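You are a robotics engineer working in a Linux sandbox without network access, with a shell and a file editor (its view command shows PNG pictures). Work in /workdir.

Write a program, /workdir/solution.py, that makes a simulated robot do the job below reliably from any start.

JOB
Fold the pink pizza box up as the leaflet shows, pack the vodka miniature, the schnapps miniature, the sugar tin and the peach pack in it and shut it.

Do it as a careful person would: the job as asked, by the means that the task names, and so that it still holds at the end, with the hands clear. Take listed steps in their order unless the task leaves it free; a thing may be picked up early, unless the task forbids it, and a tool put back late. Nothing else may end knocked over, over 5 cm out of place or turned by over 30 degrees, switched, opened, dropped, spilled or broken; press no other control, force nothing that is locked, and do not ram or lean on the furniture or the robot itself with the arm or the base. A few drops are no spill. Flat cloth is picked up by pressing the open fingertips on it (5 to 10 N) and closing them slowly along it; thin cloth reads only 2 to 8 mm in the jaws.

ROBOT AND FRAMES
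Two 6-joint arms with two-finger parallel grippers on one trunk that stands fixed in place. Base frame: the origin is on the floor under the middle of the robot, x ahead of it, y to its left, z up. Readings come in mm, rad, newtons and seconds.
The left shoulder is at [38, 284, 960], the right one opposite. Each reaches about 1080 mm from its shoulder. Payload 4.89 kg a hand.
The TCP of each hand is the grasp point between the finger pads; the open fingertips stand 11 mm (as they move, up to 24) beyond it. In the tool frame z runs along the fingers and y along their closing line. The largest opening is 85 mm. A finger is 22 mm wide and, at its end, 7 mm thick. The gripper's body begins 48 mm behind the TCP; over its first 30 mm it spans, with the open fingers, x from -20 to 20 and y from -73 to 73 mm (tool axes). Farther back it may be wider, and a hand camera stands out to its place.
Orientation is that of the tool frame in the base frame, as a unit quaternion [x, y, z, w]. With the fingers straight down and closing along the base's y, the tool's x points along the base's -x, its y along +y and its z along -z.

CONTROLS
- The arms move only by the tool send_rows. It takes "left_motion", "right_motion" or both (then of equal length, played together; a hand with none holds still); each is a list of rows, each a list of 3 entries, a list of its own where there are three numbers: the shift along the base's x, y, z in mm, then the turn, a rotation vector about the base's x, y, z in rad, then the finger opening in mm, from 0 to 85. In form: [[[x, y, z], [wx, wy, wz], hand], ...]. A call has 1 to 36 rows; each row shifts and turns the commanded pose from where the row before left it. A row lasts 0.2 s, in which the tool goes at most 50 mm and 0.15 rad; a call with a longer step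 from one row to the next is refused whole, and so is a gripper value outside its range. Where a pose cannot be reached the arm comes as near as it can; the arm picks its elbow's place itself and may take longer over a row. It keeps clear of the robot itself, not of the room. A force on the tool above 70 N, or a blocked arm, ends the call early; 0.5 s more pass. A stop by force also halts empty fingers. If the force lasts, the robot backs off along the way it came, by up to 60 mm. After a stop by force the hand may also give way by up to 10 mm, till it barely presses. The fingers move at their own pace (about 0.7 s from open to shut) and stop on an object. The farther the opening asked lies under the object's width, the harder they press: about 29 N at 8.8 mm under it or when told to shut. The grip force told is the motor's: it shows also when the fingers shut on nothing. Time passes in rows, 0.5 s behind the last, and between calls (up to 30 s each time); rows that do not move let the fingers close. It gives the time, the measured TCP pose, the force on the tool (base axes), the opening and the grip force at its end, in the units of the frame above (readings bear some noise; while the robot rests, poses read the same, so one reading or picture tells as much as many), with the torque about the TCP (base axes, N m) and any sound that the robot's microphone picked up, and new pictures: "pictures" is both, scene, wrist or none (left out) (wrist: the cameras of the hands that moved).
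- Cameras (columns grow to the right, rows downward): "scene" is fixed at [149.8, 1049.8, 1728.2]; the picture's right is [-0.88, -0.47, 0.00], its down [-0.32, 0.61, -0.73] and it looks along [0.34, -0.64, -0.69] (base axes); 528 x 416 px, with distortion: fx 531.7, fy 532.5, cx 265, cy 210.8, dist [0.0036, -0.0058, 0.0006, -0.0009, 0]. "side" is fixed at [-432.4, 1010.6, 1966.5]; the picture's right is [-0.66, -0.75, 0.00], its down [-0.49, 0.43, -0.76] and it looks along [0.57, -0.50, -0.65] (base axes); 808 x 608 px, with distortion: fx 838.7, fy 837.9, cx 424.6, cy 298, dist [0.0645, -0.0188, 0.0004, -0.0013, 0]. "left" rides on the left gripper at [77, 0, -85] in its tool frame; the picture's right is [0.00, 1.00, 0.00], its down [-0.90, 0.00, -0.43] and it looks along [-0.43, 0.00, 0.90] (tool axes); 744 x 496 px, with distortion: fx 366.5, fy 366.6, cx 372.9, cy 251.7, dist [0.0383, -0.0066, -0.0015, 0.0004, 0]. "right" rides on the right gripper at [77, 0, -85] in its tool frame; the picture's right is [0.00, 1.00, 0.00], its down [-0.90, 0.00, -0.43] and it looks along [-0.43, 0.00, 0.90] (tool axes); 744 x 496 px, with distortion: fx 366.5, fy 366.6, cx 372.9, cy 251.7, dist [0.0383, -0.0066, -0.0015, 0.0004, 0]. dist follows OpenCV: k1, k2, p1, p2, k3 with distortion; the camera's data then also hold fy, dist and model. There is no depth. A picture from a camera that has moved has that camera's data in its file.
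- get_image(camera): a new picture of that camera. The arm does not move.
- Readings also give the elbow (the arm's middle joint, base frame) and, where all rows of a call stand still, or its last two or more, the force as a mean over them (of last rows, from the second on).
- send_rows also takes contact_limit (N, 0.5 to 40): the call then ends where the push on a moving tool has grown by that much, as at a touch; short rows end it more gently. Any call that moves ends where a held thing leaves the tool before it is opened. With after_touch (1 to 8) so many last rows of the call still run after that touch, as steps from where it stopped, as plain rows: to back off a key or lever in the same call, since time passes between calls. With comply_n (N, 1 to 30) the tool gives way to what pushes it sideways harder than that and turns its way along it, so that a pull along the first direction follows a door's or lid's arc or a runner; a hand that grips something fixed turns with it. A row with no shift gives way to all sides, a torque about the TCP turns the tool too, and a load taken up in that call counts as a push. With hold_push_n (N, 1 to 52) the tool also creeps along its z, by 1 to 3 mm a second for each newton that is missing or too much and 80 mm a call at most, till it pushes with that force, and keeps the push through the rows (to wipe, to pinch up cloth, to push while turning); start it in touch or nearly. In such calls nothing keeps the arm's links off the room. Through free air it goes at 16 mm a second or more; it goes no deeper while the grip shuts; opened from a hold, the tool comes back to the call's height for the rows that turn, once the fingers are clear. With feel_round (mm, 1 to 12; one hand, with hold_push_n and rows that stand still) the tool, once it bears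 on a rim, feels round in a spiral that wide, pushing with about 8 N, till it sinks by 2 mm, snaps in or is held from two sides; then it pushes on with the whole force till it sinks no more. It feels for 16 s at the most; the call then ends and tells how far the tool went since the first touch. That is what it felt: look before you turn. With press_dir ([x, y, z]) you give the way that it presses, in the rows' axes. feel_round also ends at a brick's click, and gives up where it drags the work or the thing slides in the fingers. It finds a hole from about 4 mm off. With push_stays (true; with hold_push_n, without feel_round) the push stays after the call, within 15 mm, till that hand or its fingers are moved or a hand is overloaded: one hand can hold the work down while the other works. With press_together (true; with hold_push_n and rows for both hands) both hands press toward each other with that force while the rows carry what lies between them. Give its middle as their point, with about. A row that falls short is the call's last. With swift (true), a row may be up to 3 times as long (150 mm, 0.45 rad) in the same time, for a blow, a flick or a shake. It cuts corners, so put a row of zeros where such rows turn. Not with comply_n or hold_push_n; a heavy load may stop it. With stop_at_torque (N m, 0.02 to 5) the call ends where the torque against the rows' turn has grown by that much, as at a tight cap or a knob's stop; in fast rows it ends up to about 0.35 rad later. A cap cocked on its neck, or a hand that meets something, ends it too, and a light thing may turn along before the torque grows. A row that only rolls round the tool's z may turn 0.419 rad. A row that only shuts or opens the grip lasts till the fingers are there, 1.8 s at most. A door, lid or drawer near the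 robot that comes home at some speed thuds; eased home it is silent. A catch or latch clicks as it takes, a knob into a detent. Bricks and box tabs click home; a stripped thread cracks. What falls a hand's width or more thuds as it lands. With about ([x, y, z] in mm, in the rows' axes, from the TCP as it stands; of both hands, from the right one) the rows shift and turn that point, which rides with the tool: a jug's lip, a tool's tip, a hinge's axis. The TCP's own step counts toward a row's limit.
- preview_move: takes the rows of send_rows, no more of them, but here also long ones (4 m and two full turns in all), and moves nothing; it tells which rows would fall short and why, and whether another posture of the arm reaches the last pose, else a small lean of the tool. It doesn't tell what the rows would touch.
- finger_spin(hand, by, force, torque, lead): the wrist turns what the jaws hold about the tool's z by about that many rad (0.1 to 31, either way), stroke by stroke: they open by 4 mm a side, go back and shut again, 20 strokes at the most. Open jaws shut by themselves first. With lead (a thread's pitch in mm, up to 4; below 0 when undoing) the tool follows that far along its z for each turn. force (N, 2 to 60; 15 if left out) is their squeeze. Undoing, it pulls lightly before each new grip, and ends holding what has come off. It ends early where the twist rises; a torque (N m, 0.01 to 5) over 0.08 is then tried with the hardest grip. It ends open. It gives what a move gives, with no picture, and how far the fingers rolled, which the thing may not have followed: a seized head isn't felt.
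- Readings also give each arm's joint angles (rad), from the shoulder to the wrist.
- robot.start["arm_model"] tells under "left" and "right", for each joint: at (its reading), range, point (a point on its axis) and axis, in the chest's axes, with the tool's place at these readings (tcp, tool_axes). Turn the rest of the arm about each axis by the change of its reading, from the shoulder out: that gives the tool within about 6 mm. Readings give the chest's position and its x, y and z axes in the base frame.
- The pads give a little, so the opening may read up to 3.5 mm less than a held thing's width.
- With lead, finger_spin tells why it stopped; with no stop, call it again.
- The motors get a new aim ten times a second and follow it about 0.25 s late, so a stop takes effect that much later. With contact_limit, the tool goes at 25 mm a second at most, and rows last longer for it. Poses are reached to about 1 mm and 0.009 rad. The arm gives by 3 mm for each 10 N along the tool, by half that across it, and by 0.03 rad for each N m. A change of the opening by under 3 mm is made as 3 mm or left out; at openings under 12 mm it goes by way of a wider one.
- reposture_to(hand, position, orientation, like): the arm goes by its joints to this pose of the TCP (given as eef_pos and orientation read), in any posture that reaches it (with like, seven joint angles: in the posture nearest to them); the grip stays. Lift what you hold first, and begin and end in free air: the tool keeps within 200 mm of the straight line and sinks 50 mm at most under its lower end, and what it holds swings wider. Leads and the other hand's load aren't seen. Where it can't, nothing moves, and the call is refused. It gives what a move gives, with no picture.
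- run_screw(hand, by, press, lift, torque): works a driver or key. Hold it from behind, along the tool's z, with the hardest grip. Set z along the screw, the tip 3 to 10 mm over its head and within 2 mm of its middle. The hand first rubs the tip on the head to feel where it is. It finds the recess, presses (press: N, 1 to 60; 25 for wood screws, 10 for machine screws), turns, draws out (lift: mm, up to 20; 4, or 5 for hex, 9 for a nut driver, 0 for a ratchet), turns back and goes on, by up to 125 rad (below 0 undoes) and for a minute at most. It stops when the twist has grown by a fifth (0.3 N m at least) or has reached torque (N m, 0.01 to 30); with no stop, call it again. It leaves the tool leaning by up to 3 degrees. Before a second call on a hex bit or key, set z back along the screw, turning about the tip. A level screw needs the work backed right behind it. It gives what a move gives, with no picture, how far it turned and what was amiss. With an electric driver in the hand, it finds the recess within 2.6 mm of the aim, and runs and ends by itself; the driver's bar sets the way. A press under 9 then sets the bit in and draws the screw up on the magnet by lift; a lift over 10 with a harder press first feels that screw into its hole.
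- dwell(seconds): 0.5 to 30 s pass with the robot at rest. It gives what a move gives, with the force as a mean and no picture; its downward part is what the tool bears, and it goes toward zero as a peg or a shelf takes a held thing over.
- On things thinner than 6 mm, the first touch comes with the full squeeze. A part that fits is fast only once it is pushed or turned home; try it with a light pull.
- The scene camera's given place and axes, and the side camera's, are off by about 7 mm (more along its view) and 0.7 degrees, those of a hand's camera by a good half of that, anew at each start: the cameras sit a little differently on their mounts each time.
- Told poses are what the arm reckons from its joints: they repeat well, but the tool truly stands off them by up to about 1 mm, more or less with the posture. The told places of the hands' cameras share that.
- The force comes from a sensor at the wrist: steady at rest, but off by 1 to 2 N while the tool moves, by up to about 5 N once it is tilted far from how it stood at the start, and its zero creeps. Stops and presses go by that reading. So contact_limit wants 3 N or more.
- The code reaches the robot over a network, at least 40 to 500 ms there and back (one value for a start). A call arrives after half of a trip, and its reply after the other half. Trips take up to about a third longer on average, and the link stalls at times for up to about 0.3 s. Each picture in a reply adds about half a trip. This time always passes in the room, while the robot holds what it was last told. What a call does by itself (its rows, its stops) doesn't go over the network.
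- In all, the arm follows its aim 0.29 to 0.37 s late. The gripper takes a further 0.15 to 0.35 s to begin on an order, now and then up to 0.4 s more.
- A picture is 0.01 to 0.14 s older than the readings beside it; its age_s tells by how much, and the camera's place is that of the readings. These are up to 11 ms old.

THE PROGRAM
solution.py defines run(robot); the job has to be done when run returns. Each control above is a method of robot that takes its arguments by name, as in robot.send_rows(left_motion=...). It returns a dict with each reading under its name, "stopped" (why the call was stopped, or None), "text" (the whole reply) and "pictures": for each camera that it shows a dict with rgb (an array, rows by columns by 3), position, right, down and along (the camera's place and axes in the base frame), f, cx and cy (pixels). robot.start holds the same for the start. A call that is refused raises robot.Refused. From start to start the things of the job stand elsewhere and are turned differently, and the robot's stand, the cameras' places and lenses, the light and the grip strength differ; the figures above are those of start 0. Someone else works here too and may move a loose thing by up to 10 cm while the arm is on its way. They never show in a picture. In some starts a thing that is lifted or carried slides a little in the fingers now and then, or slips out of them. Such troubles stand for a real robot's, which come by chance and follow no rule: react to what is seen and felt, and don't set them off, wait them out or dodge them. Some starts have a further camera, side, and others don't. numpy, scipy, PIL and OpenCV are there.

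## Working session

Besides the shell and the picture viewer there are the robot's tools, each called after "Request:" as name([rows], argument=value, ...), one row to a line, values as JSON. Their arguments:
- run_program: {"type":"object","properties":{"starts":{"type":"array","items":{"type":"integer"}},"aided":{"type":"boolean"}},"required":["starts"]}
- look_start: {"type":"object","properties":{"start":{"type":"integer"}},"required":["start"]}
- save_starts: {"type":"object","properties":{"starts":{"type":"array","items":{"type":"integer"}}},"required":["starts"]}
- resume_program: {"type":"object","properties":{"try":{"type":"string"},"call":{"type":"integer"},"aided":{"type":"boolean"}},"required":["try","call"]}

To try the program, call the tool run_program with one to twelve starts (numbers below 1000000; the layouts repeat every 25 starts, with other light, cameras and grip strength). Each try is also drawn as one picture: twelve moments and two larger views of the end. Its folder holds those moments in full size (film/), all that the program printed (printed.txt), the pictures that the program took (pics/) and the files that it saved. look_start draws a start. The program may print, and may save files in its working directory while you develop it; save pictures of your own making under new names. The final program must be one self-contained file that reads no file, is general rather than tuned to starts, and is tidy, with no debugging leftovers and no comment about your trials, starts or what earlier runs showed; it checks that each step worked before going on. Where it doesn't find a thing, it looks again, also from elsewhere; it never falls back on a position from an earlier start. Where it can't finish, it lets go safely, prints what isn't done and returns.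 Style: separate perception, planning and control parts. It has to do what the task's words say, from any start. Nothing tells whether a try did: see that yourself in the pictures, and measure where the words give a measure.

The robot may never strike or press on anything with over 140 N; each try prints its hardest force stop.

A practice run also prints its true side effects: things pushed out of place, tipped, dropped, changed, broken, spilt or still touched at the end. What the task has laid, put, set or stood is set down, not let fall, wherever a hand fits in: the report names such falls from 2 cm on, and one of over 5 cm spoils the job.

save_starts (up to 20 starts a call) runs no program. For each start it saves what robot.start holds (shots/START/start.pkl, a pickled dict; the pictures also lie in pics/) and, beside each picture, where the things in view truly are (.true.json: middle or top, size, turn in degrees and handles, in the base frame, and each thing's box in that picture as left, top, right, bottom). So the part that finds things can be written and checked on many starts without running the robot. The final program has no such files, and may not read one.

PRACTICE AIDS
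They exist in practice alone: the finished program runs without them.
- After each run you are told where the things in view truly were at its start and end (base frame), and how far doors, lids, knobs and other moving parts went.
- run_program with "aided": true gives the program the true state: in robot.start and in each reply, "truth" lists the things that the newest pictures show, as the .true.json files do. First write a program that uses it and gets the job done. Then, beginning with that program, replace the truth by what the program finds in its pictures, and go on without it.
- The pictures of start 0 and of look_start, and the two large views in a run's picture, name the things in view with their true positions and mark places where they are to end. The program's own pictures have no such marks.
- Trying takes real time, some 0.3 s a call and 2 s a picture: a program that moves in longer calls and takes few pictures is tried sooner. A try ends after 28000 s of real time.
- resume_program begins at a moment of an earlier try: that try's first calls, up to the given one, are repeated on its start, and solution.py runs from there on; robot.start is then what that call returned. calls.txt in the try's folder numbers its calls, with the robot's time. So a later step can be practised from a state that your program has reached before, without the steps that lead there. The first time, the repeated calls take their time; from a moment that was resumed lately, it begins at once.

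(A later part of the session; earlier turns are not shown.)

View /workdir/dev/m.png

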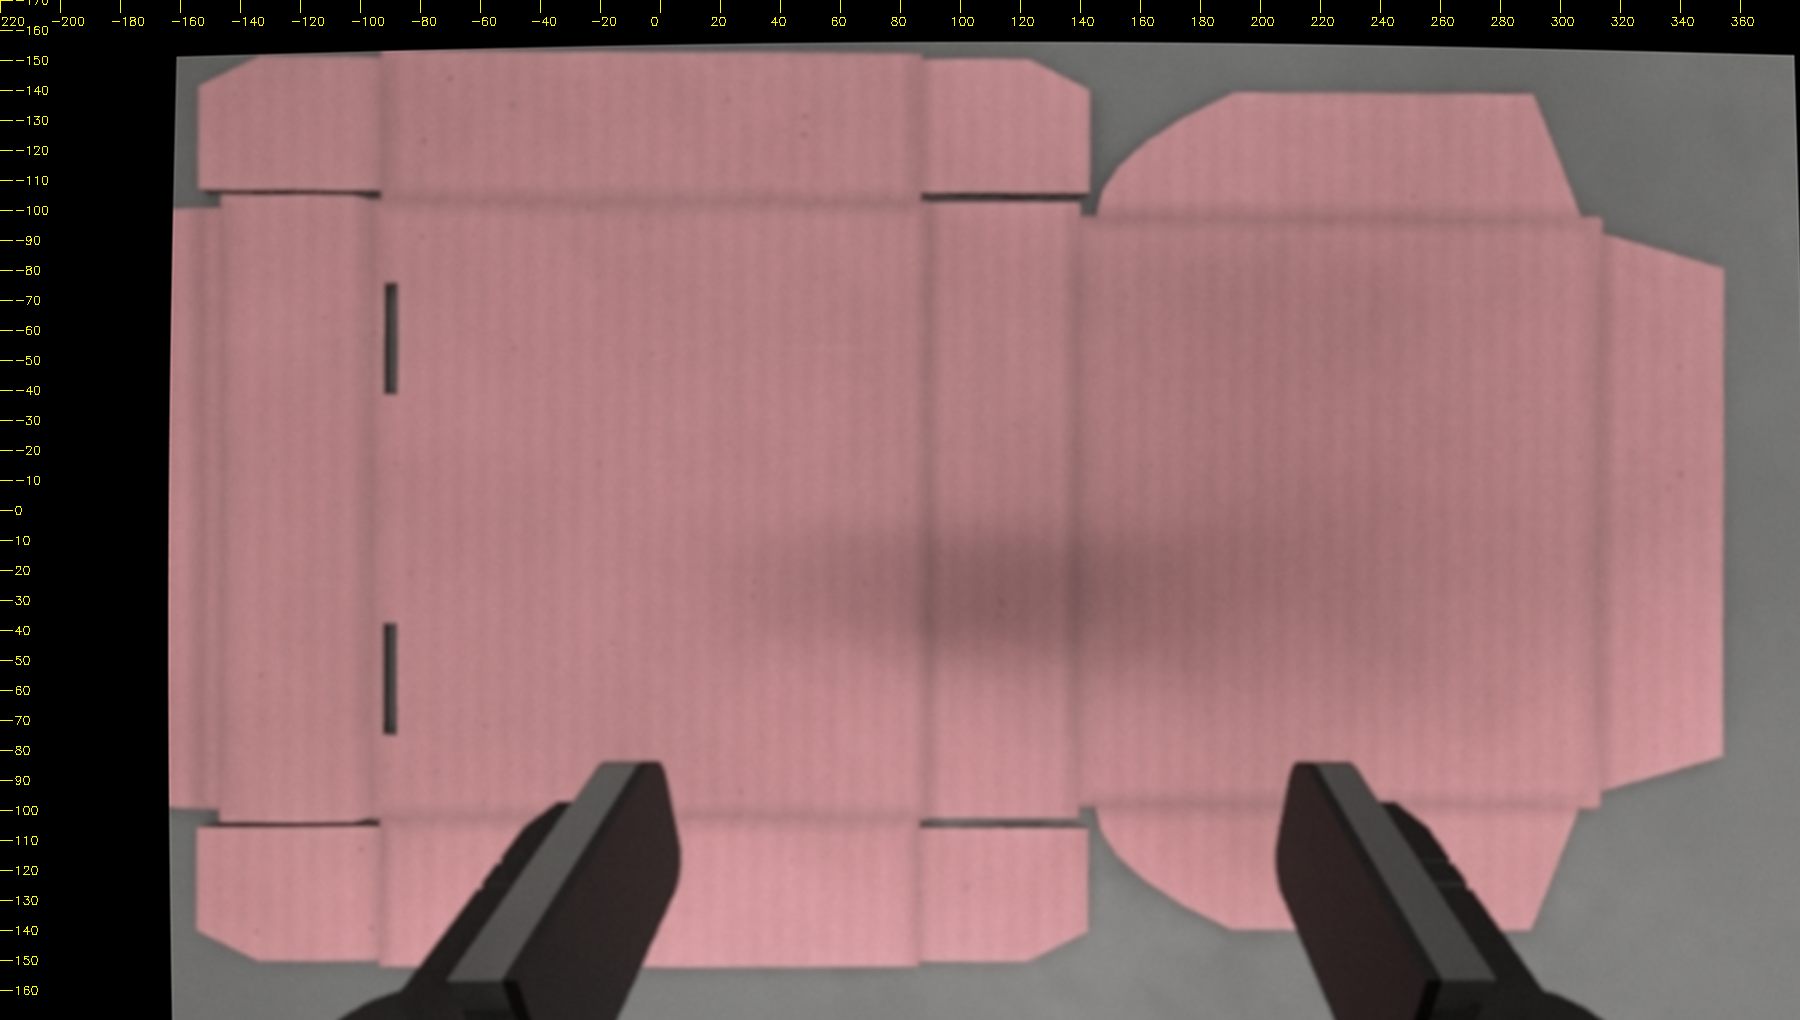

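View /workdir/dev/m2.png

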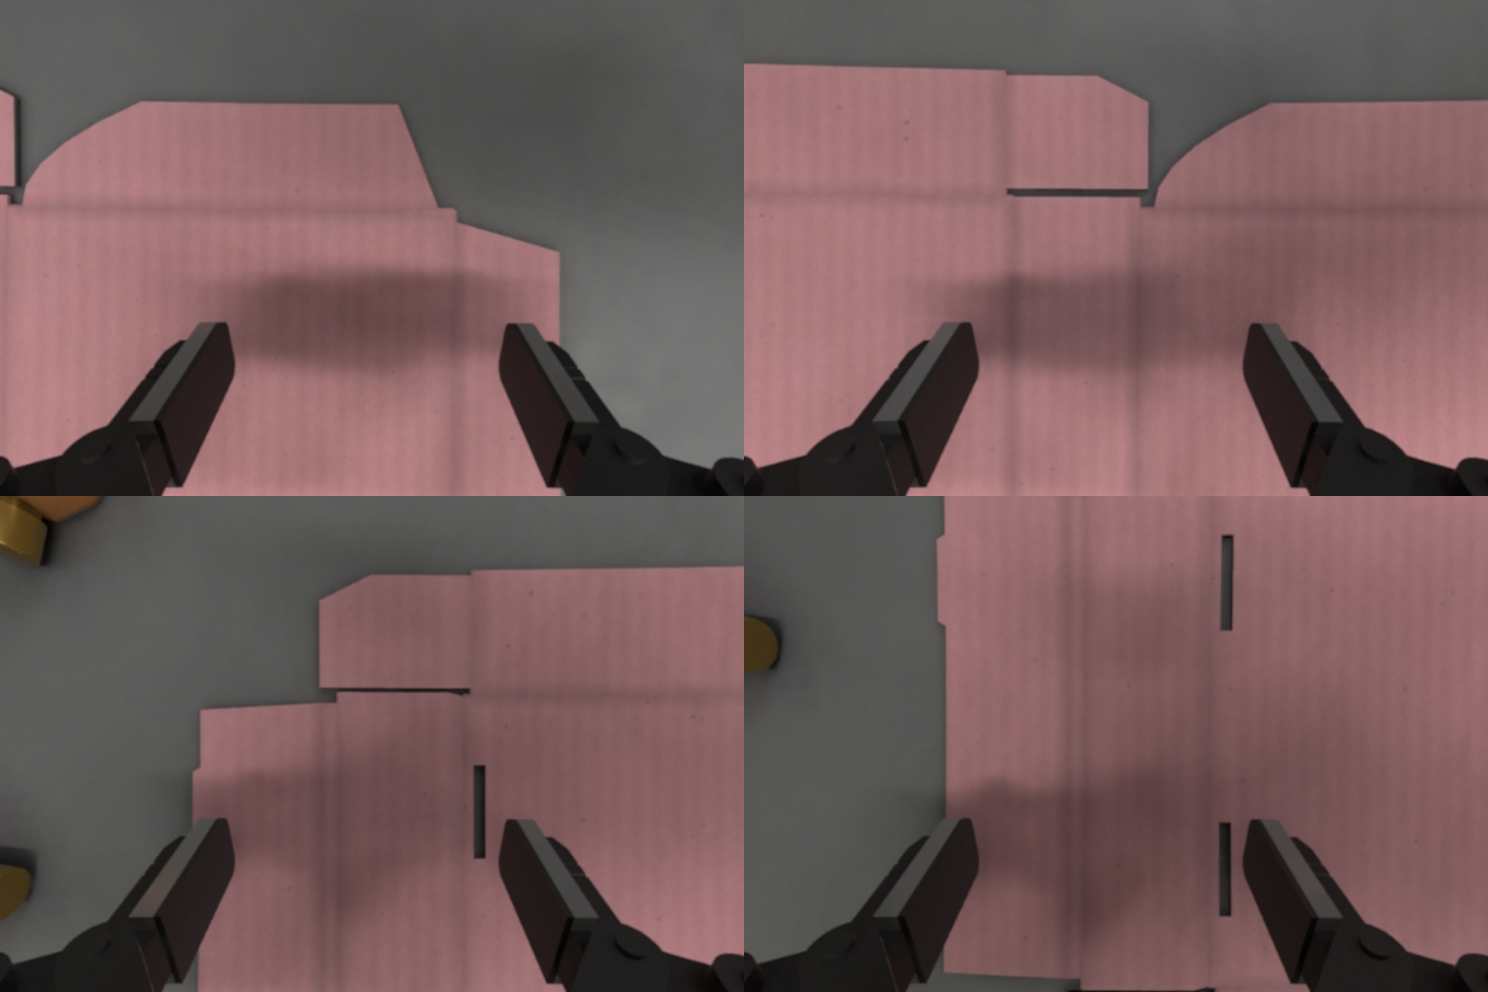

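```bash
cd /workdir/dev; pip list 2>/dev/null | head -40; cat > lib0.py <<'E'
import numpy as np, cv2, json, pickle, time
from scipy.spatial.transform import Rotation as Rot, Slerp
np.set_printoptions(precision=1, suppress=True, linewidth=200)
H=('left','right')
def unit(v):
    v=np.asarray(v,float); return v/np.linalg.norm(v)
def rot(axis,deg): return Rot.from_rotvec(unit(axis)*np.radians(deg)).as_matrix()
X,Y,Z=np.eye(3)
def dirv(deg): return np.array([np.cos(np.radians(deg)),np.sin(np.radians(deg)),0])
def ori(cam,lean=0,toward=0):
    """camera side (tool x) azimuth; the wrist leans by lean toward azimuth"""
    x=dirv(cam); R=np.c_[x,np.cross(-Z,x),-Z]
    return rot(np.cross(Z,dirv(toward)),lean)@R
CAM_P=np.array([77.,0,-85]); CAM_R=np.array([[0,1,0],[-0.9028,0,-0.43],[-0.43,0,0.9028]]).T
def tool_for_cam(pos,along,down):
    a=unit(along); d=unit(np.array(down)-a*np.dot(a,down)); r=np.cross(d,a)
    R=np.c_[r,d,a]@CAM_R.T
    R=Rot.from_matrix(R).as_matrix()
    return np.array(pos)-R@CAM_P,R
SHORT={'left side':'LS','right side':'RS','left front ear':'LFE','right front ear':'RFE','left back ear':'LBE','right back ear':'RBE','front wall':'FW','wall top':'WT','inner wall':'IW','back wall':'BW','lid':'LID','left lid wing':'LW','right lid wing':'RW','lid flap':'FL'}
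class Rig:
    def __init__(s,robot):
        s.r=robot; s.last=robot.start; s.T={}; s.p={}; s.R={}; s.n=0
        s.sync(); s.g={h:float(np.clip(s.last[h+'_grip_width'],0,85)) for h in H}
        for h in H:
            if s.g[h]<3: s.g[h]=0.
        s.note(robot.start)
        if 'pink pizza box' not in s.T: s.pic('side'); s.pic('scene')
        s.frame()
    def frame(s):
        b=s.T['pink pizza box']; s.c=np.array(b['centre'][:2]+[740.]); s.B=rot(Z,b['yaw']); s.yaw=b['yaw']
    def pic(s,cam):
        o=s.r.get_image(camera=cam); s.note(o); return o
    def note(s,o):
        if 'left_eef_pos' in o: s.last=o
        s.fresh=[]
        for x in o.get('truth') or []: s.T[x['name']]=x; s.fresh.append(x['name'])
    def sync(s,hs=H):
        for h in hs:
            s.p[h]=np.array(s.last[h+'_eef_pos'],float); s.R[h]=Rot.from_quat(s.last[h+'_orientation']).as_matrix()
    def state(s):
        b=s.T['pink pizza box']
        return f"box {((np.array(b['centre'])-s.c)@s.B).round()} {b['yaw']-s.yaw:.0f} t{b['tilt']} "+' '.join(f"{v}={s.T['pink pizza box '+k]['now']:.0f}{'' if 'pink pizza box '+k in s.fresh else '?'}" for k,v in SHORT.items() if 'pink pizza box '+k in s.T and s.T['pink pizza box '+k]['now']!=0)
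    def at(s,h,tip=(0,0,0),cmd=False):
        if cmd: return (s.p[h]+s.R[h]@tip-s.c)@s.B
        R=Rot.from_quat(s.last[h+'_orientation']).as_matrix()
        return (np.array(s.last[h+'_eef_pos'])+R@tip-s.c)@s.B
    def rows(s,h,p,R,g,tip,step,turn,n=None):
        tip=np.array(tip,float); R0=s.R[h]; q0=s.p[h]+R0@tip
        q1=q0 if p is None else s.c+s.B@np.array(p,float); R=R0 if R is None else s.B@R; g=s.g[h] if g is None else g
        w=Rot.from_matrix(R@R0.T).as_rotvec()
        n=n or max(1,int(np.ceil(np.linalg.norm(q1-q0)/step)),int(np.ceil(np.linalg.norm(w)/turn)))
        out=[]
        for i in range(1,n+1):
            Ri=Rot.from_rotvec(w*i/n).as_matrix()@R0; pi=q0+(q1-q0)*i/n-Ri@tip
            out.append([list(map(float,pi-s.p[h])),list(map(float,w/n)),float(g)]); s.p[h]=pi; s.R[h]=Ri
        s.g[h]=g
        return out
    def send(s,rows,tips,tag='',**kw):
        n=max(len(r) for r in rows.values())
        for h,r in rows.items(): r+= [[[0,0,0],[0,0,0],s.g[h]]]*(n-len(r))
        pics=kw.pop('pictures',None)
        for i in range(0,n,36):
            k=dict(kw)
            if pics and i+36>=n: k['pictures']=pics
            o=s.r.send_rows(**{h+'_motion':r[i:i+36] for h,r in rows.items()},**k); s.note(o); s.n+=1
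            extra=[l for l in o['text'].split('\n') if not l.startswith(('time_s','left_','right_','chest','left joints allow','right joints allow'))]
            if extra: print('   TEXT',extra)
            if o['stopped'] or 'hold_push_n' in kw or 'comply_n' in kw: s.sync(rows)
            if o['stopped']: break
        print(f"{s.n} t={o['time_s']} {tag}",' '.join(f"{h[0].upper()} {s.at(h,tips[h])} e{s.at(h,tips[h])-s.at(h,tips[h],True)} g{o[h+'_grip_width']}" for h in rows),'FL',np.array(o['left_force'])@s.B,'FR',np.array(o['right_force'])@s.B,s.state())
        return o
    def go(s,h,p=None,R=None,g=None,tip=(0,0,0),step=40,turn=0.14,wait=0,**kw):
        return s.path(h,[(p,R,g)],tip,step,turn,wait,**kw)
    def path(s,h,pts,tip=(0,0,0),step=40,turn=0.14,wait=0,**kw):
        rows=[]
        for pt in pts:
            p,R,g=(tuple(pt)+(None,None))[:3] if isinstance(pt,tuple) else (pt,None,None)
            rows+=s.rows(h,p,R,g,tip,step,turn)
        rows+=[[[0,0,0],[0,0,0],float(s.g[h])]]*wait
        return s.send({h:rows},{h:tip},**kw)
    def dwell(s,t):
        o=s.r.dwell(seconds=t); s.note(o); s.n+=1; print(f"{s.n} t={o['time_s']} dwell",'FL',np.array(o['left_force'])@s.B,'FR',np.array(o['right_force'])@s.B,s.state()); return o
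SHUT=np.array([0,0,24.])
E
cat lib0.py > ../solution.py; cat >> ../solution.py <<'E'
def run(robot):
    t0=time.time()
    g=Rig(robot)
    g.go('left',[170,0,60],ori(90),0,tip=SHUT)
    g.go('left',[170,0,10],tip=SHUT)
    g.go('left',[170,0,-8],tip=SHUT,step=1,contact_limit=3)
    g.dwell(0.5)
    for i in range(3): g.go('left',g.at('left',SHUT,True)-[0,0,1],tip=SHUT,wait=2)
    g.go('left',[170,0,40],tip=SHUT)
    # holder
    g.go('right',[-40,-30,120],ori(180,35,200),0,tip=SHUT)
    g.go('right',[-40,-30,20],tip=SHUT)
    g.go('right',[-40,-30,-5],tip=SHUT,step=1,contact_limit=4)
    for i in range(3): g.go('right',g.at('right',SHUT,True)-[0,0,1],tip=SHUT,wait=2)
    R=ori(90,8,0); sg=np.sign(R[0,1]); tip=np.array([0,42.5*sg,11])
    g.go('left',None,None,85,wait=4)
    g.go('left',[156,0,12],R,tip=tip)
    g.go('left',[156,0,-5],tip=tip,step=1,contact_limit=3,pictures='both')
    z=g.at('left',tip)[2]
    g.go('left',[156,0,z+0.7],tip=tip,wait=2)
    g.go('left',[145,0,z+0.7],tip=tip,step=0.7,contact_limit=3)
    p=g.at('left',tip); r=p[0]-101.5-0.7
    for a in(0,5,10,15,20,25,30,40,50):
        g.go('left',[101.5+r*np.cos(np.radians(a)),0,z+0.7+r*np.sin(np.radians(a))],tip=tip,step=2,wait=2,tag=f'a={a}')
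    g.pic('side'); g.pic('left'); g.pic('right'); print(g.state())
    print(time.time()-t0)
E
```

```text
(no output)
```

Request:
run_program(starts=[0], aided=true)

```text
start 0: the program ran to its end; ended at 52 s after 31 calls; force stops 0; side effects: kit box is still touched; picture: runs/005_start0/film.png
truly, at the start (base frame, mm): pink pizza box middle [626.0, 184.0, 741.0], turned 46.0 degrees; vodka miniature middle [709.0, -117.0, 750.0], turned 136.0 degrees; pink pizza box inside top [625.0, 185.0, 743.0], turned 46.0 degrees; schnapps miniature middle [769.0, -263.0, 750.0], turned 128.0 degrees; sugar tin middle [922.0, -61.0, 750.0], turned -158.0 degrees; peach pack middle [816.0, -144.0, 750.0], turned 95.0 degrees; pink pizza box front wall middle [709.0, 102.0, 741.0], turned to -0.0 degrees (shut 90.0, open 0.0); pink pizza box right side middle [715.0, 274.0, 741.0], turned to 0.0 degrees (shut 90.0, open 0.0); pink pizza box wall top middle [729.0, 83.0, 741.0], turned to -0.0 degrees (shut 90.0, open 0.0); pink pizza box right front ear middle [798.0, 191.0, 741.0], turned to -0.0 degrees (shut 90.0, open 0.0); pink pizza box inner wall middle [749.0, 64.0, 741.0], turned to 0.0 degrees (shut 90.0, open 0.0); pink pizza box back wall middle [543.0, 265.0, 741.0], turned to -0.0 degrees (shut 90.0, open 0.0); pink pizza box left side middle [538.0, 94.0, 741.0], turned to 0.0 degrees (shut 90.0, open 0.0); pink pizza box right back ear middle [632.0, 355.0, 741.0], turned to 0.0 degrees (shut 90.0, open 0.0); pink pizza box left front ear middle [622.0, 12.0, 741.0], turned to -0.0 degrees (shut 90.0, open 0.0); leaflet middle [906.0, 353.0, 873.0], turned -60.0 degrees
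truly, at the end (base frame, mm): pink pizza box middle [625.0, 182.0, 742.0], turned 45.0 degrees; pink pizza box inside top [624.0, 184.0, 743.0], turned 45.0 degrees; schnapps miniature middle [769.0, -263.0, 750.0], turned 128.0 degrees; peach pack middle [816.0, -144.0, 750.0], turned 95.0 degrees; pink pizza box right side middle [714.0, 272.0, 742.0], turned to 0.0 degrees (shut 90.0, open 0.0); pink pizza box left side middle [536.0, 93.0, 742.0], turned to 0.0 degrees (shut 90.0, open 0.0); pink pizza box front wall middle [708.0, 101.0, 742.0], turned to 0.0 degrees (shut 90.0, open 0.0); pink pizza box left front ear middle [620.0, 10.0, 742.0], turned to 0.0 degrees (shut 90.0, open 0.0); pink pizza box wall top middle [728.0, 81.0, 742.0], turned to -0.0 degrees (shut 90.0, open 0.0); pink pizza box right back ear middle [631.0, 353.0, 742.0], turned to 0.0 degrees (shut 90.0, open 0.0); pink pizza box right front ear middle [797.0, 190.0, 742.0], turned to -0.0 degrees (shut 90.0, open 0.0); pink pizza box inner wall middle [747.0, 62.0, 742.0], turned to -0.0 degrees (shut 90.0, open 0.0); pink pizza box back wall middle [542.0, 264.0, 741.0], turned to -0.0 degrees (shut 90.0, open 0.0); pink pizza box left back ear middle [454.0, 174.0, 742.0], turned to 0.0 degrees (shut 90.0, open 0.0); leaflet middle [906.0, 353.0, 873.0], turned -60.0 degrees; pink pizza box right lid wing middle [542.0, 427.0, 742.0], turned to 0.0 degrees (shut 90.0, open 0.0)
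truly, parts that move: pink pizza box front wall turns from 90 (shut) to 0 (open) degrees: -0 at the start, -0 to -0 on the way, 0 at the end; pink pizza box right side turns from 90 (shut) to 0 (open) degrees: 0 at the start, 0 to 0 on the way, 0 at the end; pink pizza box wall top turns from 90 (shut) to 0 (open) degrees: -0 at the start, -0 to -0 on the way, -0 at the end; pink pizza box right front ear turns from 90 (shut) to 0 (open) degrees: -0 at the start, -0 to -0 on the way, -0 at the end; pink pizza box inner wall turns from 90 (shut) to 0 (open) degrees: 0 at the start, 0 to 0 on the way, -0 at the end; pink pizza box back wall turns from 90 (shut) to 0 (open) degrees: -0 at the start, -0 to -0 on the way, -0 at the end; pink pizza box left side turns from 90 (shut) to 0 (open) degrees: 0 at the start, 0 to 0 on the way, 0 at the end; pink pizza box right back ear turns from 90 (shut) to 0 (open) degrees: 0 at the start, 0 to 0 on the way, 0 at the end
 -30.1   9.7] e[0. 0. 0.] g0.0 FL [-0.4 -0.4 -0.1] FR [0.7 2.3 0.9] box [0. 0. 1.] 0 t0 
12 t=22.1  R [-39.9 -30.1   9.4] e[0.  0.  0.7] g0.0 FL [-0.2 -0.3  0.1] FR [0.7 2.1 2.6] box [0. 0. 1.] 0 t0 
13 t=23.4  R [-39.8 -30.1   9.3] e[ 0.  -0.   1.6] g0.0 FL [-0.5 -0.5  0.2] FR [0.3 2.1 4.5] box [0. 0. 1.] 0 t0 
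14 t=24.6  R [-39.9 -30.1   9.3] e[-0.  -0.1  2.6] g0.0 FL [-0.3 -0.4  0.1] FR [0.  2.4 6.3] box [0. 0. 1.] 0 t0 
15 t=27.3  L [169.1   0.1  64.4] e[-0.9  0.2  0.4] g85.2 FL [-0.1 -0.6  0.2] FR [0.1 2.6 6.4] box [0. 0. 1.] 0 t0 
16 t=28.4  L [155.5   0.2  11.7] e[-0.5  0.2 -0.3] g85.2 FL [ 0.6 -0.1  0.4] FR [0.1 2.8 6.5] box [0. 0. 1.] 0 t0 
   TEXT ["stopped in row 14 (left hand): the force on the tool changed by as much as was asked; the commanded pose now lies on the row's line, as far along as the tool got"]
17 t=31.7  L [155.4   0.9   0.6] e[0. 0. 0.] g85.2 FL [-0.1 -0.1  0.3] FR [0.9 1.8 1.8] box [0. 0. 1.] 0 t0 
18 t=33.1  L [156.1  -0.6   0.5] e[ 0.1 -0.6 -0.8] g85.2 FL [0.4 0.3 0.7] FR [0.7 2.2 1.4] box [0. 0. 1.] 0 t0 
   TEXT ["stopped in row 13 (left hand): the force on the tool changed by as much as was asked; the commanded pose now lies on the row's line, as far along as the tool got"]
19 t=36.2  L [149.7  -0.9   1.1] e[0. 0. 0.] g85.2 FL [ 0.3 -0.2 -0.1] FR [0.2 1.6 0.3] box [-2. -1.  2.] -1 t0 
20 t=37.5 a=0 L [149.2   0.1   0.9] e[ 0.2  0.1 -0.4] g85.2 FL [ 0.6 -0.6  0.6] FR [0.6 1.8 0. ] box [-2. -1.  2.] -1 t0 
21 t=39.2 a=5 L [149.1   0.2   5.2] e[ 0.3  0.2 -0.2] g85.2 FL [ 0.1 -0.5  0.4] FR [ 0.5  1.9 -0.2] box [-2. -1.  2.] -1 t0 
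22 t=40.9 a=10 L [148.4   0.2  10.2] e[0.1 0.2 0.6] g85.2 FL [ 0.4 -0.9 -0.1] FR [ 0.2  1.8 -0.3] box [-2. -1.  2.] -1 t0 
23 t=42.6 a=15 L [147.7   0.6  14.3] e[0.3 0.6 0.7] g85.2 FL [ 0.5 -0.5  0.5] FR [ 0.5  1.7 -0.1] box [-2. -1.  2.] -1 t0 
24 t=44.3 a=20 L [146.2   0.   17.4] e[ 0.1  0.  -0.2] g85.2 FL [ 0.2 -0.8  0. ] FR [0.3 2.  0.1] box [-2. -1.  2.] -1 t0 
25 t=46.0 a=25 L [145.    0.3  21.5] e[0.4 0.3 0.1] g85.2 FL [ 0.1 -0.4 -0.2] FR [ 0.2  1.8 -0.2] box [-2. -1.  2.] -1 t0 
26 t=47.6 a=30 L [142.7   0.4  24.6] e[ 0.   0.4 -0.5] g85.2 FL [ 0.9 -0.5 -0.1] FR [ 0.5  1.8 -0.2] box [-2. -1.  2.] -1 t0 
27 t=49.8 a=40 L [138.   -0.4  31.9] e[ 0.1 -0.4  0.1] g85.2 FL [ 0.6 -0.3  0.2] FR [ 0.4  1.8 -0.2] box [-2. -1.  2.] -1 t0 
28 t=51.8 a=50 L [132.    0.8  38. ] e[-0.1  0.8  0.3] g85.2 FL [ 0.8 -0.2  0.6] FR [ 0.5  2.  -0.2] box [-2. -1.  2.] -1 t0 
box [-2. -1.  2.] -1 t0 
55.96163773536682
```

```bash
cd /workdir/runs/005_start0; head -16 printed.txt; ls pics; cat > /workdir/dev/mont.py <<'E'
import sys,cv2,glob,numpy as np,os
# usage: mont.py run-glob pattern cols width
run=sorted(glob.glob('/workdir/runs/'+sys.argv[1]+'*'))[-1]
fs=[]
for pat in sys.argv[2].split(','):
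    if pat.startswith('-'): fs+=sorted(glob.glob(run+'/pics/*.png'))[int(pat):]
    elif '/' in pat: fs+=sorted(glob.glob(run+'/'+pat+'*.png'))
    else: fs+=sorted(glob.glob(run+'/pics/'+pat+'*.png'))
cols=int(sys.argv[3]) if len(sys.argv)>3 else 2; W=int(sys.argv[4]) if len(sys.argv)>4 else 640; Hh=W*2//3
ims=[]
for f in fs:
    im=cv2.imread(f); k=min(W/im.shape[1],Hh/im.shape[0]); im=cv2.resize(im,None,fx=k,fy=k,interpolation=cv2.INTER_AREA if k<1 else cv2.INTER_CUBIC)
    c=np.zeros((Hh,W,3),'u1'); im=im[:Hh,:W]; c[:im.shape[0],:im.shape[1]]=im; cv2.putText(c,os.path.basename(f)[:-4],(4,14),0,0.5,(0,255,255)); ims.append(c)
while len(ims)%cols: ims.append(np.zeros((Hh,W,3),'u1'))
cv2.imwrite('/workdir/dev/m.png',np.vstack([np.hstack(ims[i:i+cols]) for i in range(0,len(ims),cols)]))
E
python3 /workdir/dev/mont.py 005 -5 3 600
```

```text
1 t=2.5  L [170.3  -0.5  59.9] e[ 0.3 -0.5 -0.1] g0.0 FL [-0.  -0.3  0.3] FR [-0.1 -0.1  0.3] box [0. 0. 1.] 0 t0 
2 t=3.6  L [170.   -0.5  10.6] e[-0.  -0.5  0.6] g0.0 FL [-0.1 -0.4  1.4] FR [-0.  -0.1  0.1] box [0. 0. 1.] 0 t0 
   TEXT ["stopped in row 13 (left hand): the force on the tool changed by as much as was asked; the commanded pose now lies on the row's line, as far along as the tool got"]
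3 t=6.9  L [170.   -0.3   0.1] e[0. 0. 0.] g0.0 FL [-0.2 -0.7  0.6] FR [-0.1  0.1  0.1] box [0. 0. 1.] 0 t0 
4 t=7.9 dwell FL [-0.2 -0.3  0.3] FR [0.1 0.2 0.1] box [0. 0. 1.] 0 t0 
5 t=9.2  L [170.   -0.3   0.1] e[0. 0. 1.] g0.0 FL [-0.6 -0.1  2.8] FR [0.4 0.1 0. ] box [0. 0. 1.] 0 t0 
6 t=10.5  L [170.   -0.2   0.1] e[-0.1  0.1  2. ] g0.0 FL [-0.9  0.4  4.8] FR [-0.2 -0.1  0. ] box [0. 0. 1.] 0 t0 
7 t=11.8  L [169.9  -0.3   0.1] e[-0.1  0.   3. ] g0.0 FL [-1.7  1.   6.9] FR [ 0.1 -0.   0. ] box [0. 0. 1.] 0 t0 
8 t=13.0  L [169.5  -0.   40. ] e[-0.5 -0.   0. ] g0.0 FL [-0.  -0.3 -0.2] FR [0.1 0.1 0. ] box [0. 0. 1.] 0 t0 
9 t=15.9  R [-40.2 -29.5 119.9] e[-0.2  0.5 -0.1] g0.0 FL [-0.1 -0.5 -0.2] FR [ 0.1  1.5 -0.3] box [0. 0. 1.] 0 t0 
10 t=17.2  R [-39.9 -29.9  20.4] e[0.1 0.1 0.4] g0.0 FL [-0.1 -0.2  0. ] FR [ 0.2  2.  -0.1] box [0. 0. 1.] 0 t0 
   TEXT ["stopped in row 15 (right hand): the force on the tool changed by as much as was asked; the commanded pose now lies on the row's line, as far along as the tool got"]
11 t=20.8  R [-39.9 -30.1   9.7] e[0. 0. 0.] g0.0 FL [-0.4 -0.4 -0.1] FR [0.7 2.3 0.9] box [0. 0. 1.] 0 t0 
12 t=22.1  R [-39.9 -30.1   9.4] e[0.  0.  0.7] g0.0 FL [-0.2 -0.3  0.1] FR [0.7 2.1 2.6] box [0. 0. 1.] 0 t0 
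13 t=23.4  R [-39.8 -30.1   9.3] e[ 0.  -0.   1.6] g0.0 FL [-0.5 -0.5  0.2] FR [0.3 2.1 4.5] box [0. 0. 1.] 0 t0 
14 t=24.6  R [-39.9 -30.1   9.3] e[-0.  -0.1  2.6] g0.0 FL [-0.3 -0.4  0.1] FR [0.  2.4 6.3] box [0. 0. 1.] 0 t0 
000_left.json
000_left.png
000_right.json
000_right.png
000_scene.json
000_scene.png
000_side.json
000_side.png
021_left.json
021_left.png
021_scene.json
021_scene.png
036_side.json
036_side.png
037_left.json
037_left.png
038_right.json
038_right.png
```

View /workdir/dev/m.png

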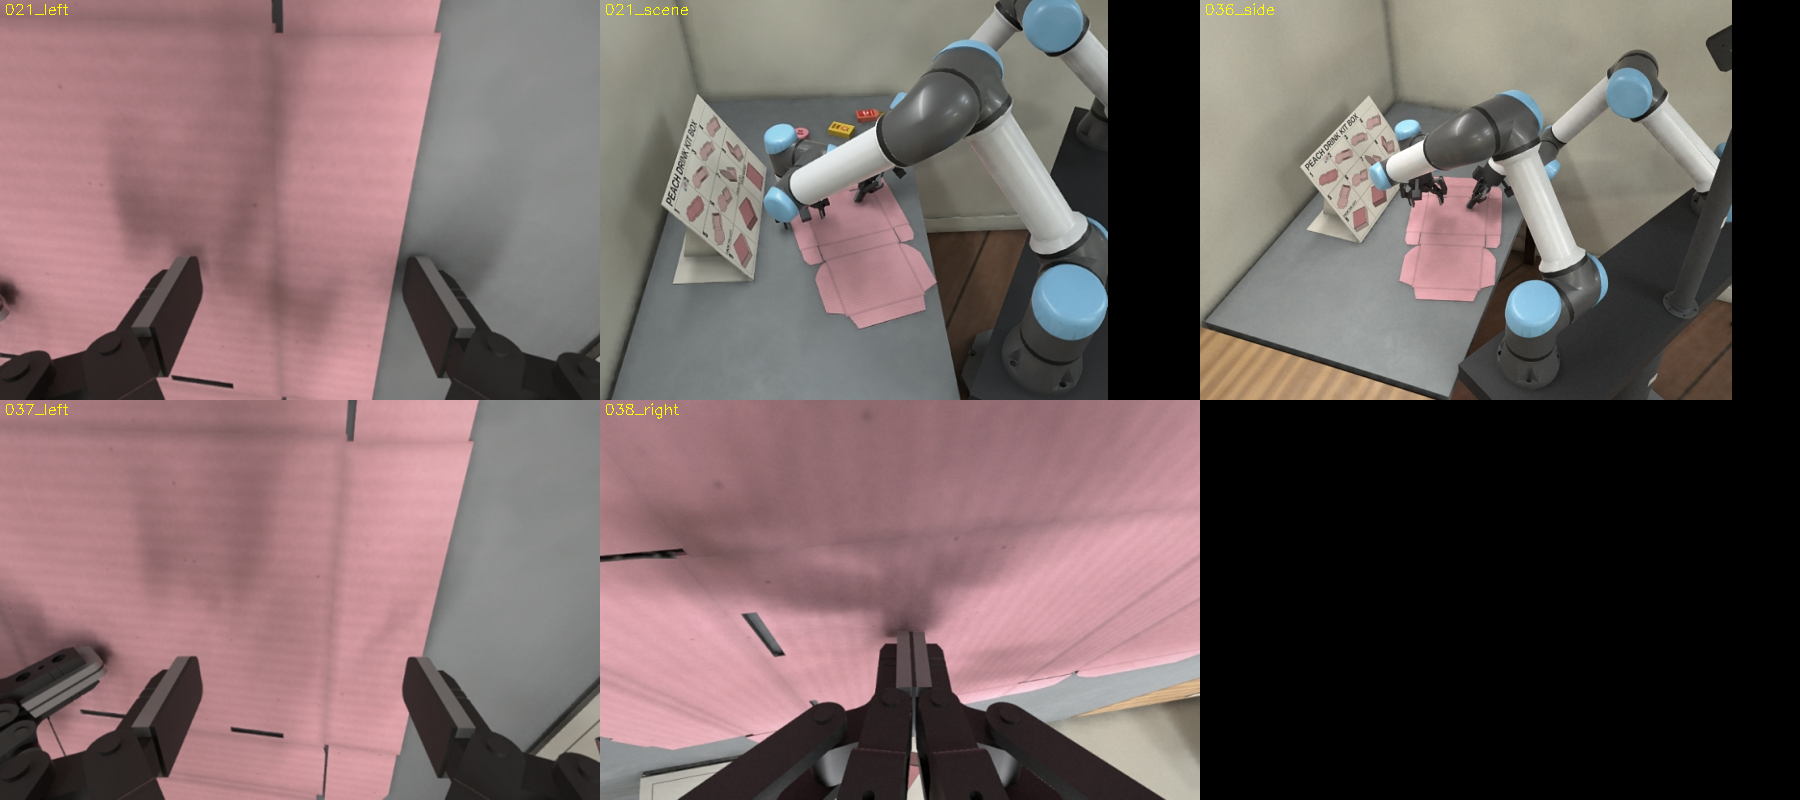

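```bash
cd /workdir/dev; cat lib0.py > ../solution.py; cat >> ../solution.py <<'E'
def run(robot):
    t0=time.time()
    g=Rig(robot)
    R=ori(90,8,0); sg=np.sign(R[0,1]); tip=np.array([0,42.5*sg,11])
    g.go('left',[156,0,40],R,tip=tip)
    g.go('right',[-40,-30,120],ori(180,35,200),0,tip=SHUT)
    g.go('right',[-40,-30,12],tip=SHUT)
    g.go('right',tip=SHUT,wait=10,hold_push_n=20,push_stays=True,press_dir=[0,0,-1])
    g.go('left',[156,0,6],R,tip=tip)
    g.go('left',[156,0,-5],tip=tip,step=1,contact_limit=3)
    z=g.at('left',tip)[2]
    g.go('left',[156,0,z+0.3],tip=tip,wait=2)
    for x in(152,151,150,149,148,147): g.go('left',[x,0,z+0.3],tip=tip,wait=2)
    r=147-101.5
    for a in(5,10,15,20,25,30,40,50):
        g.go('left',[101.5+r*np.cos(np.radians(a)),0,z+0.3+r*np.sin(np.radians(a))],tip=tip,step=2,wait=2,tag=f'a={a}')
    g.pic('left'); g.pic('side'); print(g.state())
    print(time.time()-t0)
E
```

```text
(no output)
```

Request:
run_program(starts=[0], aided=true)

```text
start 0: the program ran to its end; ended at 36 s after 23 calls; force stops 0; side effects: kit box is still touched; picture: runs/006_start0/film.png
truly, at the start (base frame, mm): pink pizza box middle [626.0, 184.0, 741.0], turned 46.0 degrees; vodka miniature middle [709.0, -117.0, 750.0], turned 136.0 degrees; pink pizza box inside top [625.0, 185.0, 743.0], turned 46.0 degrees; schnapps miniature middle [769.0, -263.0, 750.0], turned 128.0 degrees; sugar tin middle [922.0, -61.0, 750.0], turned -158.0 degrees; peach pack middle [816.0, -144.0, 750.0], turned 95.0 degrees; pink pizza box front wall middle [709.0, 102.0, 741.0], turned to -0.0 degrees (shut 90.0, open 0.0); pink pizza box right side middle [715.0, 274.0, 741.0], turned to 0.0 degrees (shut 90.0, open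 0.0); pink pizza box wall top middle [729.0, 83.0, 741.0], turned to -0.0 degrees (shut 90.0, open 0.0); pink pizza box right front ear middle [798.0, 191.0, 741.0], turned to -0.0 degrees (shut 90.0, open 0.0); pink pizza box inner wall middle [749.0, 64.0, 741.0], turned to 0.0 degrees (shut 90.0, open 0.0); pink pizza box back wall middle [543.0, 265.0, 741.0], turned to -0.0 degrees (shut 90.0, open 0.0); pink pizza box left side middle [538.0, 94.0, 741.0], turned to 0.0 degrees (shut 90.0, open 0.0); pink pizza box right back ear middle [632.0, 355.0, 741.0], turned to 0.0 degrees (shut 90.0, open 0.0); pink pizza box left front ear middle [622.0, 12.0, 741.0], turned to -0.0 degrees (shut 90.0, open 0.0); leaflet middle [906.0, 353.0, 873.0], turned -60.0 degrees
truly, at the end (base frame, mm): pink pizza box middle [626.0, 184.0, 741.0], turned 46.0 degrees; pink pizza box inside top [625.0, 185.0, 743.0], turned 46.0 degrees; schnapps miniature middle [769.0, -263.0, 750.0], turned 128.0 degrees; peach pack middle [816.0, -144.0, 750.0], turned 95.0 degrees; pink pizza box right side middle [714.0, 274.0, 743.0], turned to 3.3 degrees (shut 90.0, open 0.0); pink pizza box left side middle [538.0, 93.0, 742.0], turned to 0.0 degrees (shut 90.0, open 0.0); pink pizza box front wall middle [709.0, 103.0, 742.0], turned to 0.0 degrees (shut 90.0, open 0.0); pink pizza box left front ear middle [622.0, 12.0, 742.0], turned to 0.0 degrees (shut 90.0, open 0.0); pink pizza box wall top middle [729.0, 83.0, 742.0], turned to -0.0 degrees (shut 90.0, open 0.0); pink pizza box right back ear middle [631.0, 355.0, 743.0], turned to 0.0 degrees (shut 90.0, open 0.0); pink pizza box right front ear middle [798.0, 192.0, 743.0], turned to 0.0 degrees (shut 90.0, open 0.0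); pink pizza box inner wall middle [749.0, 64.0, 742.0], turned to -0.0 degrees (shut 90.0, open 0.0); pink pizza box back wall middle [543.0, 265.0, 741.0], turned to 0.0 degrees (shut 90.0, open 0.0); pink pizza box left back ear middle [455.0, 174.0, 742.0], turned to 0.0 degrees (shut 90.0, open 0.0); leaflet middle [906.0, 353.0, 873.0], turned -60.0 degrees; pink pizza box right lid wing middle [542.0, 428.0, 742.0], turned to 0.0 degrees (shut 90.0, open 0.0)
truly, parts that move: pink pizza box front wall turns from 90 (shut) to 0 (open) degrees: -0 at the start, -0 to -0 on the way, 0 at the end; pink pizza box right side turns from 90 (shut) to 0 (open) degrees: 0 at the start, 0 to 16.9 on the way, 3.3 at the end; pink pizza box wall top turns from 90 (shut) to 0 (open) degrees: -0 at the start, -0 to -0 on the way, -0 at the end; pink pizza box right front ear turns from 90 (shut) to 0 (open) degrees: -0 at the start, -0 to -0 on the way, 0 at the end; pink pizza box inner wall turns from 90 (shut) to 0 (open) degrees: 0 at the start, 0 to 0 on the way, -0 at the end; pink pizza box back wall turns from 90 (shut) to 0 (open) degrees: -0 at the start, -0 to -0 on the way, 0 at the end; pink pizza box left side turns from 90 (shut) to 0 (open) degrees: 0 at the start, 0 to 0 on the way, 0 at the end; pink pizza box right back ear turns from 90 (shut) to 0 (open) degrees: 0 at the start, 0 to 0 on the way, 0 at the end
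t0 
3 t=6.3  R [-40.2 -29.9  12.3] e[-0.2  0.1  0.3] g0.0 FL [ 0.9 -0.7  0.7] FR [ 0.4  1.8 -0.2] box [0. 0. 1.] 0 t0 
4 t=9.2  R [-39.9 -29.9   9.1] e[0. 0. 0.] g0.0 FL [ 0.7 -0.6  0.6] FR [-3.5  3.  19.2] box [0. 0. 1.] 0 t0 
5 t=10.9  L [156.9  -0.    6. ] e[ 0.9 -0.  -0. ] g85.2 FL [-0.  -0.1  0.8] FR [-4.   3.3 19.6] box [0. 0. 1.] 0 t0 
   TEXT ["stopped in row 10 (left hand): the force on the tool changed by as much as was asked; the commanded pose now lies on the row's line, as far along as the tool got"]
6 t=13.5  L [156.8  -0.7   0.6] e[0. 0. 0.] g85.2 FL [-0.3  0.   0.1] FR [-3.1  3.  19. ] box [0. 0. 1.] 0 t0 
7 t=14.8  L [155.4   0.3   0.6] e[-0.6  0.3 -0.2] g85.2 FL [ 0.2 -0.2  0. ] FR [-3.1  3.2 18.8] box [0. 0. 1.] 0 t0 
8 t=16.9  L [151.3   0.6   0.6] e[-0.7  0.6 -0.2] g85.2 FL [ 1.3 -1.2  1.9] FR [-2.8  3.2 19. ] box [0. 0. 1.] 0 t0 
9 t=18.2  L [150.6   0.5   0.5] e[-0.4  0.5 -0.3] g85.2 FL [ 2.1 -1.3  2.4] FR [-3.1  3.  19. ] box [0. 0. 1.] 0 t0 
10 t=19.5  L [150.5   0.5   0.6] e[ 0.5  0.5 -0.3] g85.2 FL [ 4.3 -2.4  1.6] FR [-3.2  3.  19. ] box [0. 0. 1.] 0 t0 
11 t=20.8  L [150.3   0.5   0.5] e[ 1.3  0.5 -0.3] g85.5 FL [ 7.3 -0.9  1.3] FR [-3.2  3.2 19.1] box [0. 0. 1.] 0 t0 
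12 t=22.1  L [150.2   0.6   0.5] e[ 2.2  0.6 -0.4] g85.5 FL [ 9.7 -1.6  0.8] FR [-3.3  3.  19.3] box [0. 0. 1.] 0 t0 
13 t=23.4  L [150.1   0.6   0.5] e[ 3.1  0.6 -0.4] g85.5 FL [ 9.6 -1.3  1. ] FR [-3.5  3.2 19.4] box [0. 0. 1.] 0 t0 
14 t=24.9 a=5 L [149.5   1.1   3.8] e[ 2.6  1.1 -1. ] g85.5 FL [11.2  0.9 -0.1] FR [-4.4  3.  19.4] box [0. 0. 1.] 0 t0 RS=4
15 t=26.4 a=10 L [148.9   1.1   8.1] e[ 2.6  1.1 -0.7] g85.5 FL [10.2  1.1 -1.2] FR [-4.5  2.9 19.7] box [0. 0. 1.] 0 t0 RS=9
16 t=27.9 a=15 L [148.3   1.   11.1] e[ 2.8  1.  -1.5] g85.5 FL [10.5  1.1 -2.2] FR [-4.5  3.  19.7] box [0. 0. 1.] 0 t0 RS=12
17 t=29.3 a=20 L [147.2   1.1  15.1] e[ 3.   1.1 -1.3] g85.5 FL [11.5  0.8 -1.9] FR [-4.5  2.8 19.8] box [0. 0. 1.] 0 t0 RS=17
18 t=30.8 a=25 L [142.1   0.7  18.9] e[-0.6  0.7 -1.2] g85.2 FL [ 0.3 -0.4 -0.2] FR [-4.  3. 19.] box [0. 0. 1.] 0 t0 RS=3
19 t=32.3 a=30 L [140.    0.2  23. ] e[-0.9  0.2 -0.6] g85.2 FL [0.2 0.3 0.1] FR [-4.2  2.8 19.4] box [0. 0. 1.] 0 t0 RS=3
20 t=34.2 a=40 L [135.4   0.3  29.1] e[-0.9  0.3 -1. ] g85.2 FL [-0.1  0.1  0.1] FR [-4.2  2.8 19.5] box [0. 0. 1.] 0 t0 RS=3
21 t=36.1 a=50 L [130.1   0.2  34.4] e[-0.6  0.2 -1.3] g85.2 FL [ 0.8 -0.2  0.2] FR [-3.7  3.  19.4] box [0. 0. 1.] 0 t0 RS=3
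box [0. 0. 1.] 0 t0 RS=3
57.611539125442505
```

```bash
cd /workdir/dev; cat ../runs/006_start0/calls.txt | tail -3; cat lib0.py > ../solution.py; cat >> ../solution.py <<'E'
def run(robot):
    t0=time.time()
    g=Rig(robot)
    R=ori(90,8,0); sg=np.sign(R[0,1]); tip=np.array([0,42.5*sg,11])
    def P(a,r,off=1.5): return [101.5+r*np.cos(np.radians(a))+off*np.sin(np.radians(a)),0,1.5+r*np.sin(np.radians(a))-off*np.cos(np.radians(a))]
    g.go('left',[157,0,30],R,tip=tip)
    g.go('left',[156,0,0.8],R,tip=tip,step=5)
    g.go('left',[147.5,0,0.8],R,tip=tip,step=2)
    for a in(5,10,15,20,25,30,40):
        g.go('left',P(a,46),tip=tip,step=2,wait=2,tag=f'a={a}')
    g.go('left',P(15,46),tip=tip,step=4,wait=2)
    g.dwell(5)
    for a in(30,40,50,60,70,80,90):
        g.go('left',P(a,38),tip=tip,step=4,wait=2,tag=f'a={a}')
    g.go('left',P(50,40),tip=tip,step=8,wait=2)
    g.dwell(5); g.dwell(20)
    for a in(80,90,100,110):
        g.go('left',P(a,38),tip=tip,step=4,wait=2,tag=f'a={a}')
    g.go('left',P(50,45),tip=tip,step=8,wait=2)
    g.dwell(5); g.dwell(20)
    print(time.time()-t0)
E
sed -i "s/\['now'\]:.0f/['now']:.1f/; s/\['now'\]!=0/['now']**2>0.3/" lib0.py ../solution.py
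```

```text
21 36.1 s send_rows
22 36.2 s get_image
23 36.3 s get_image
```

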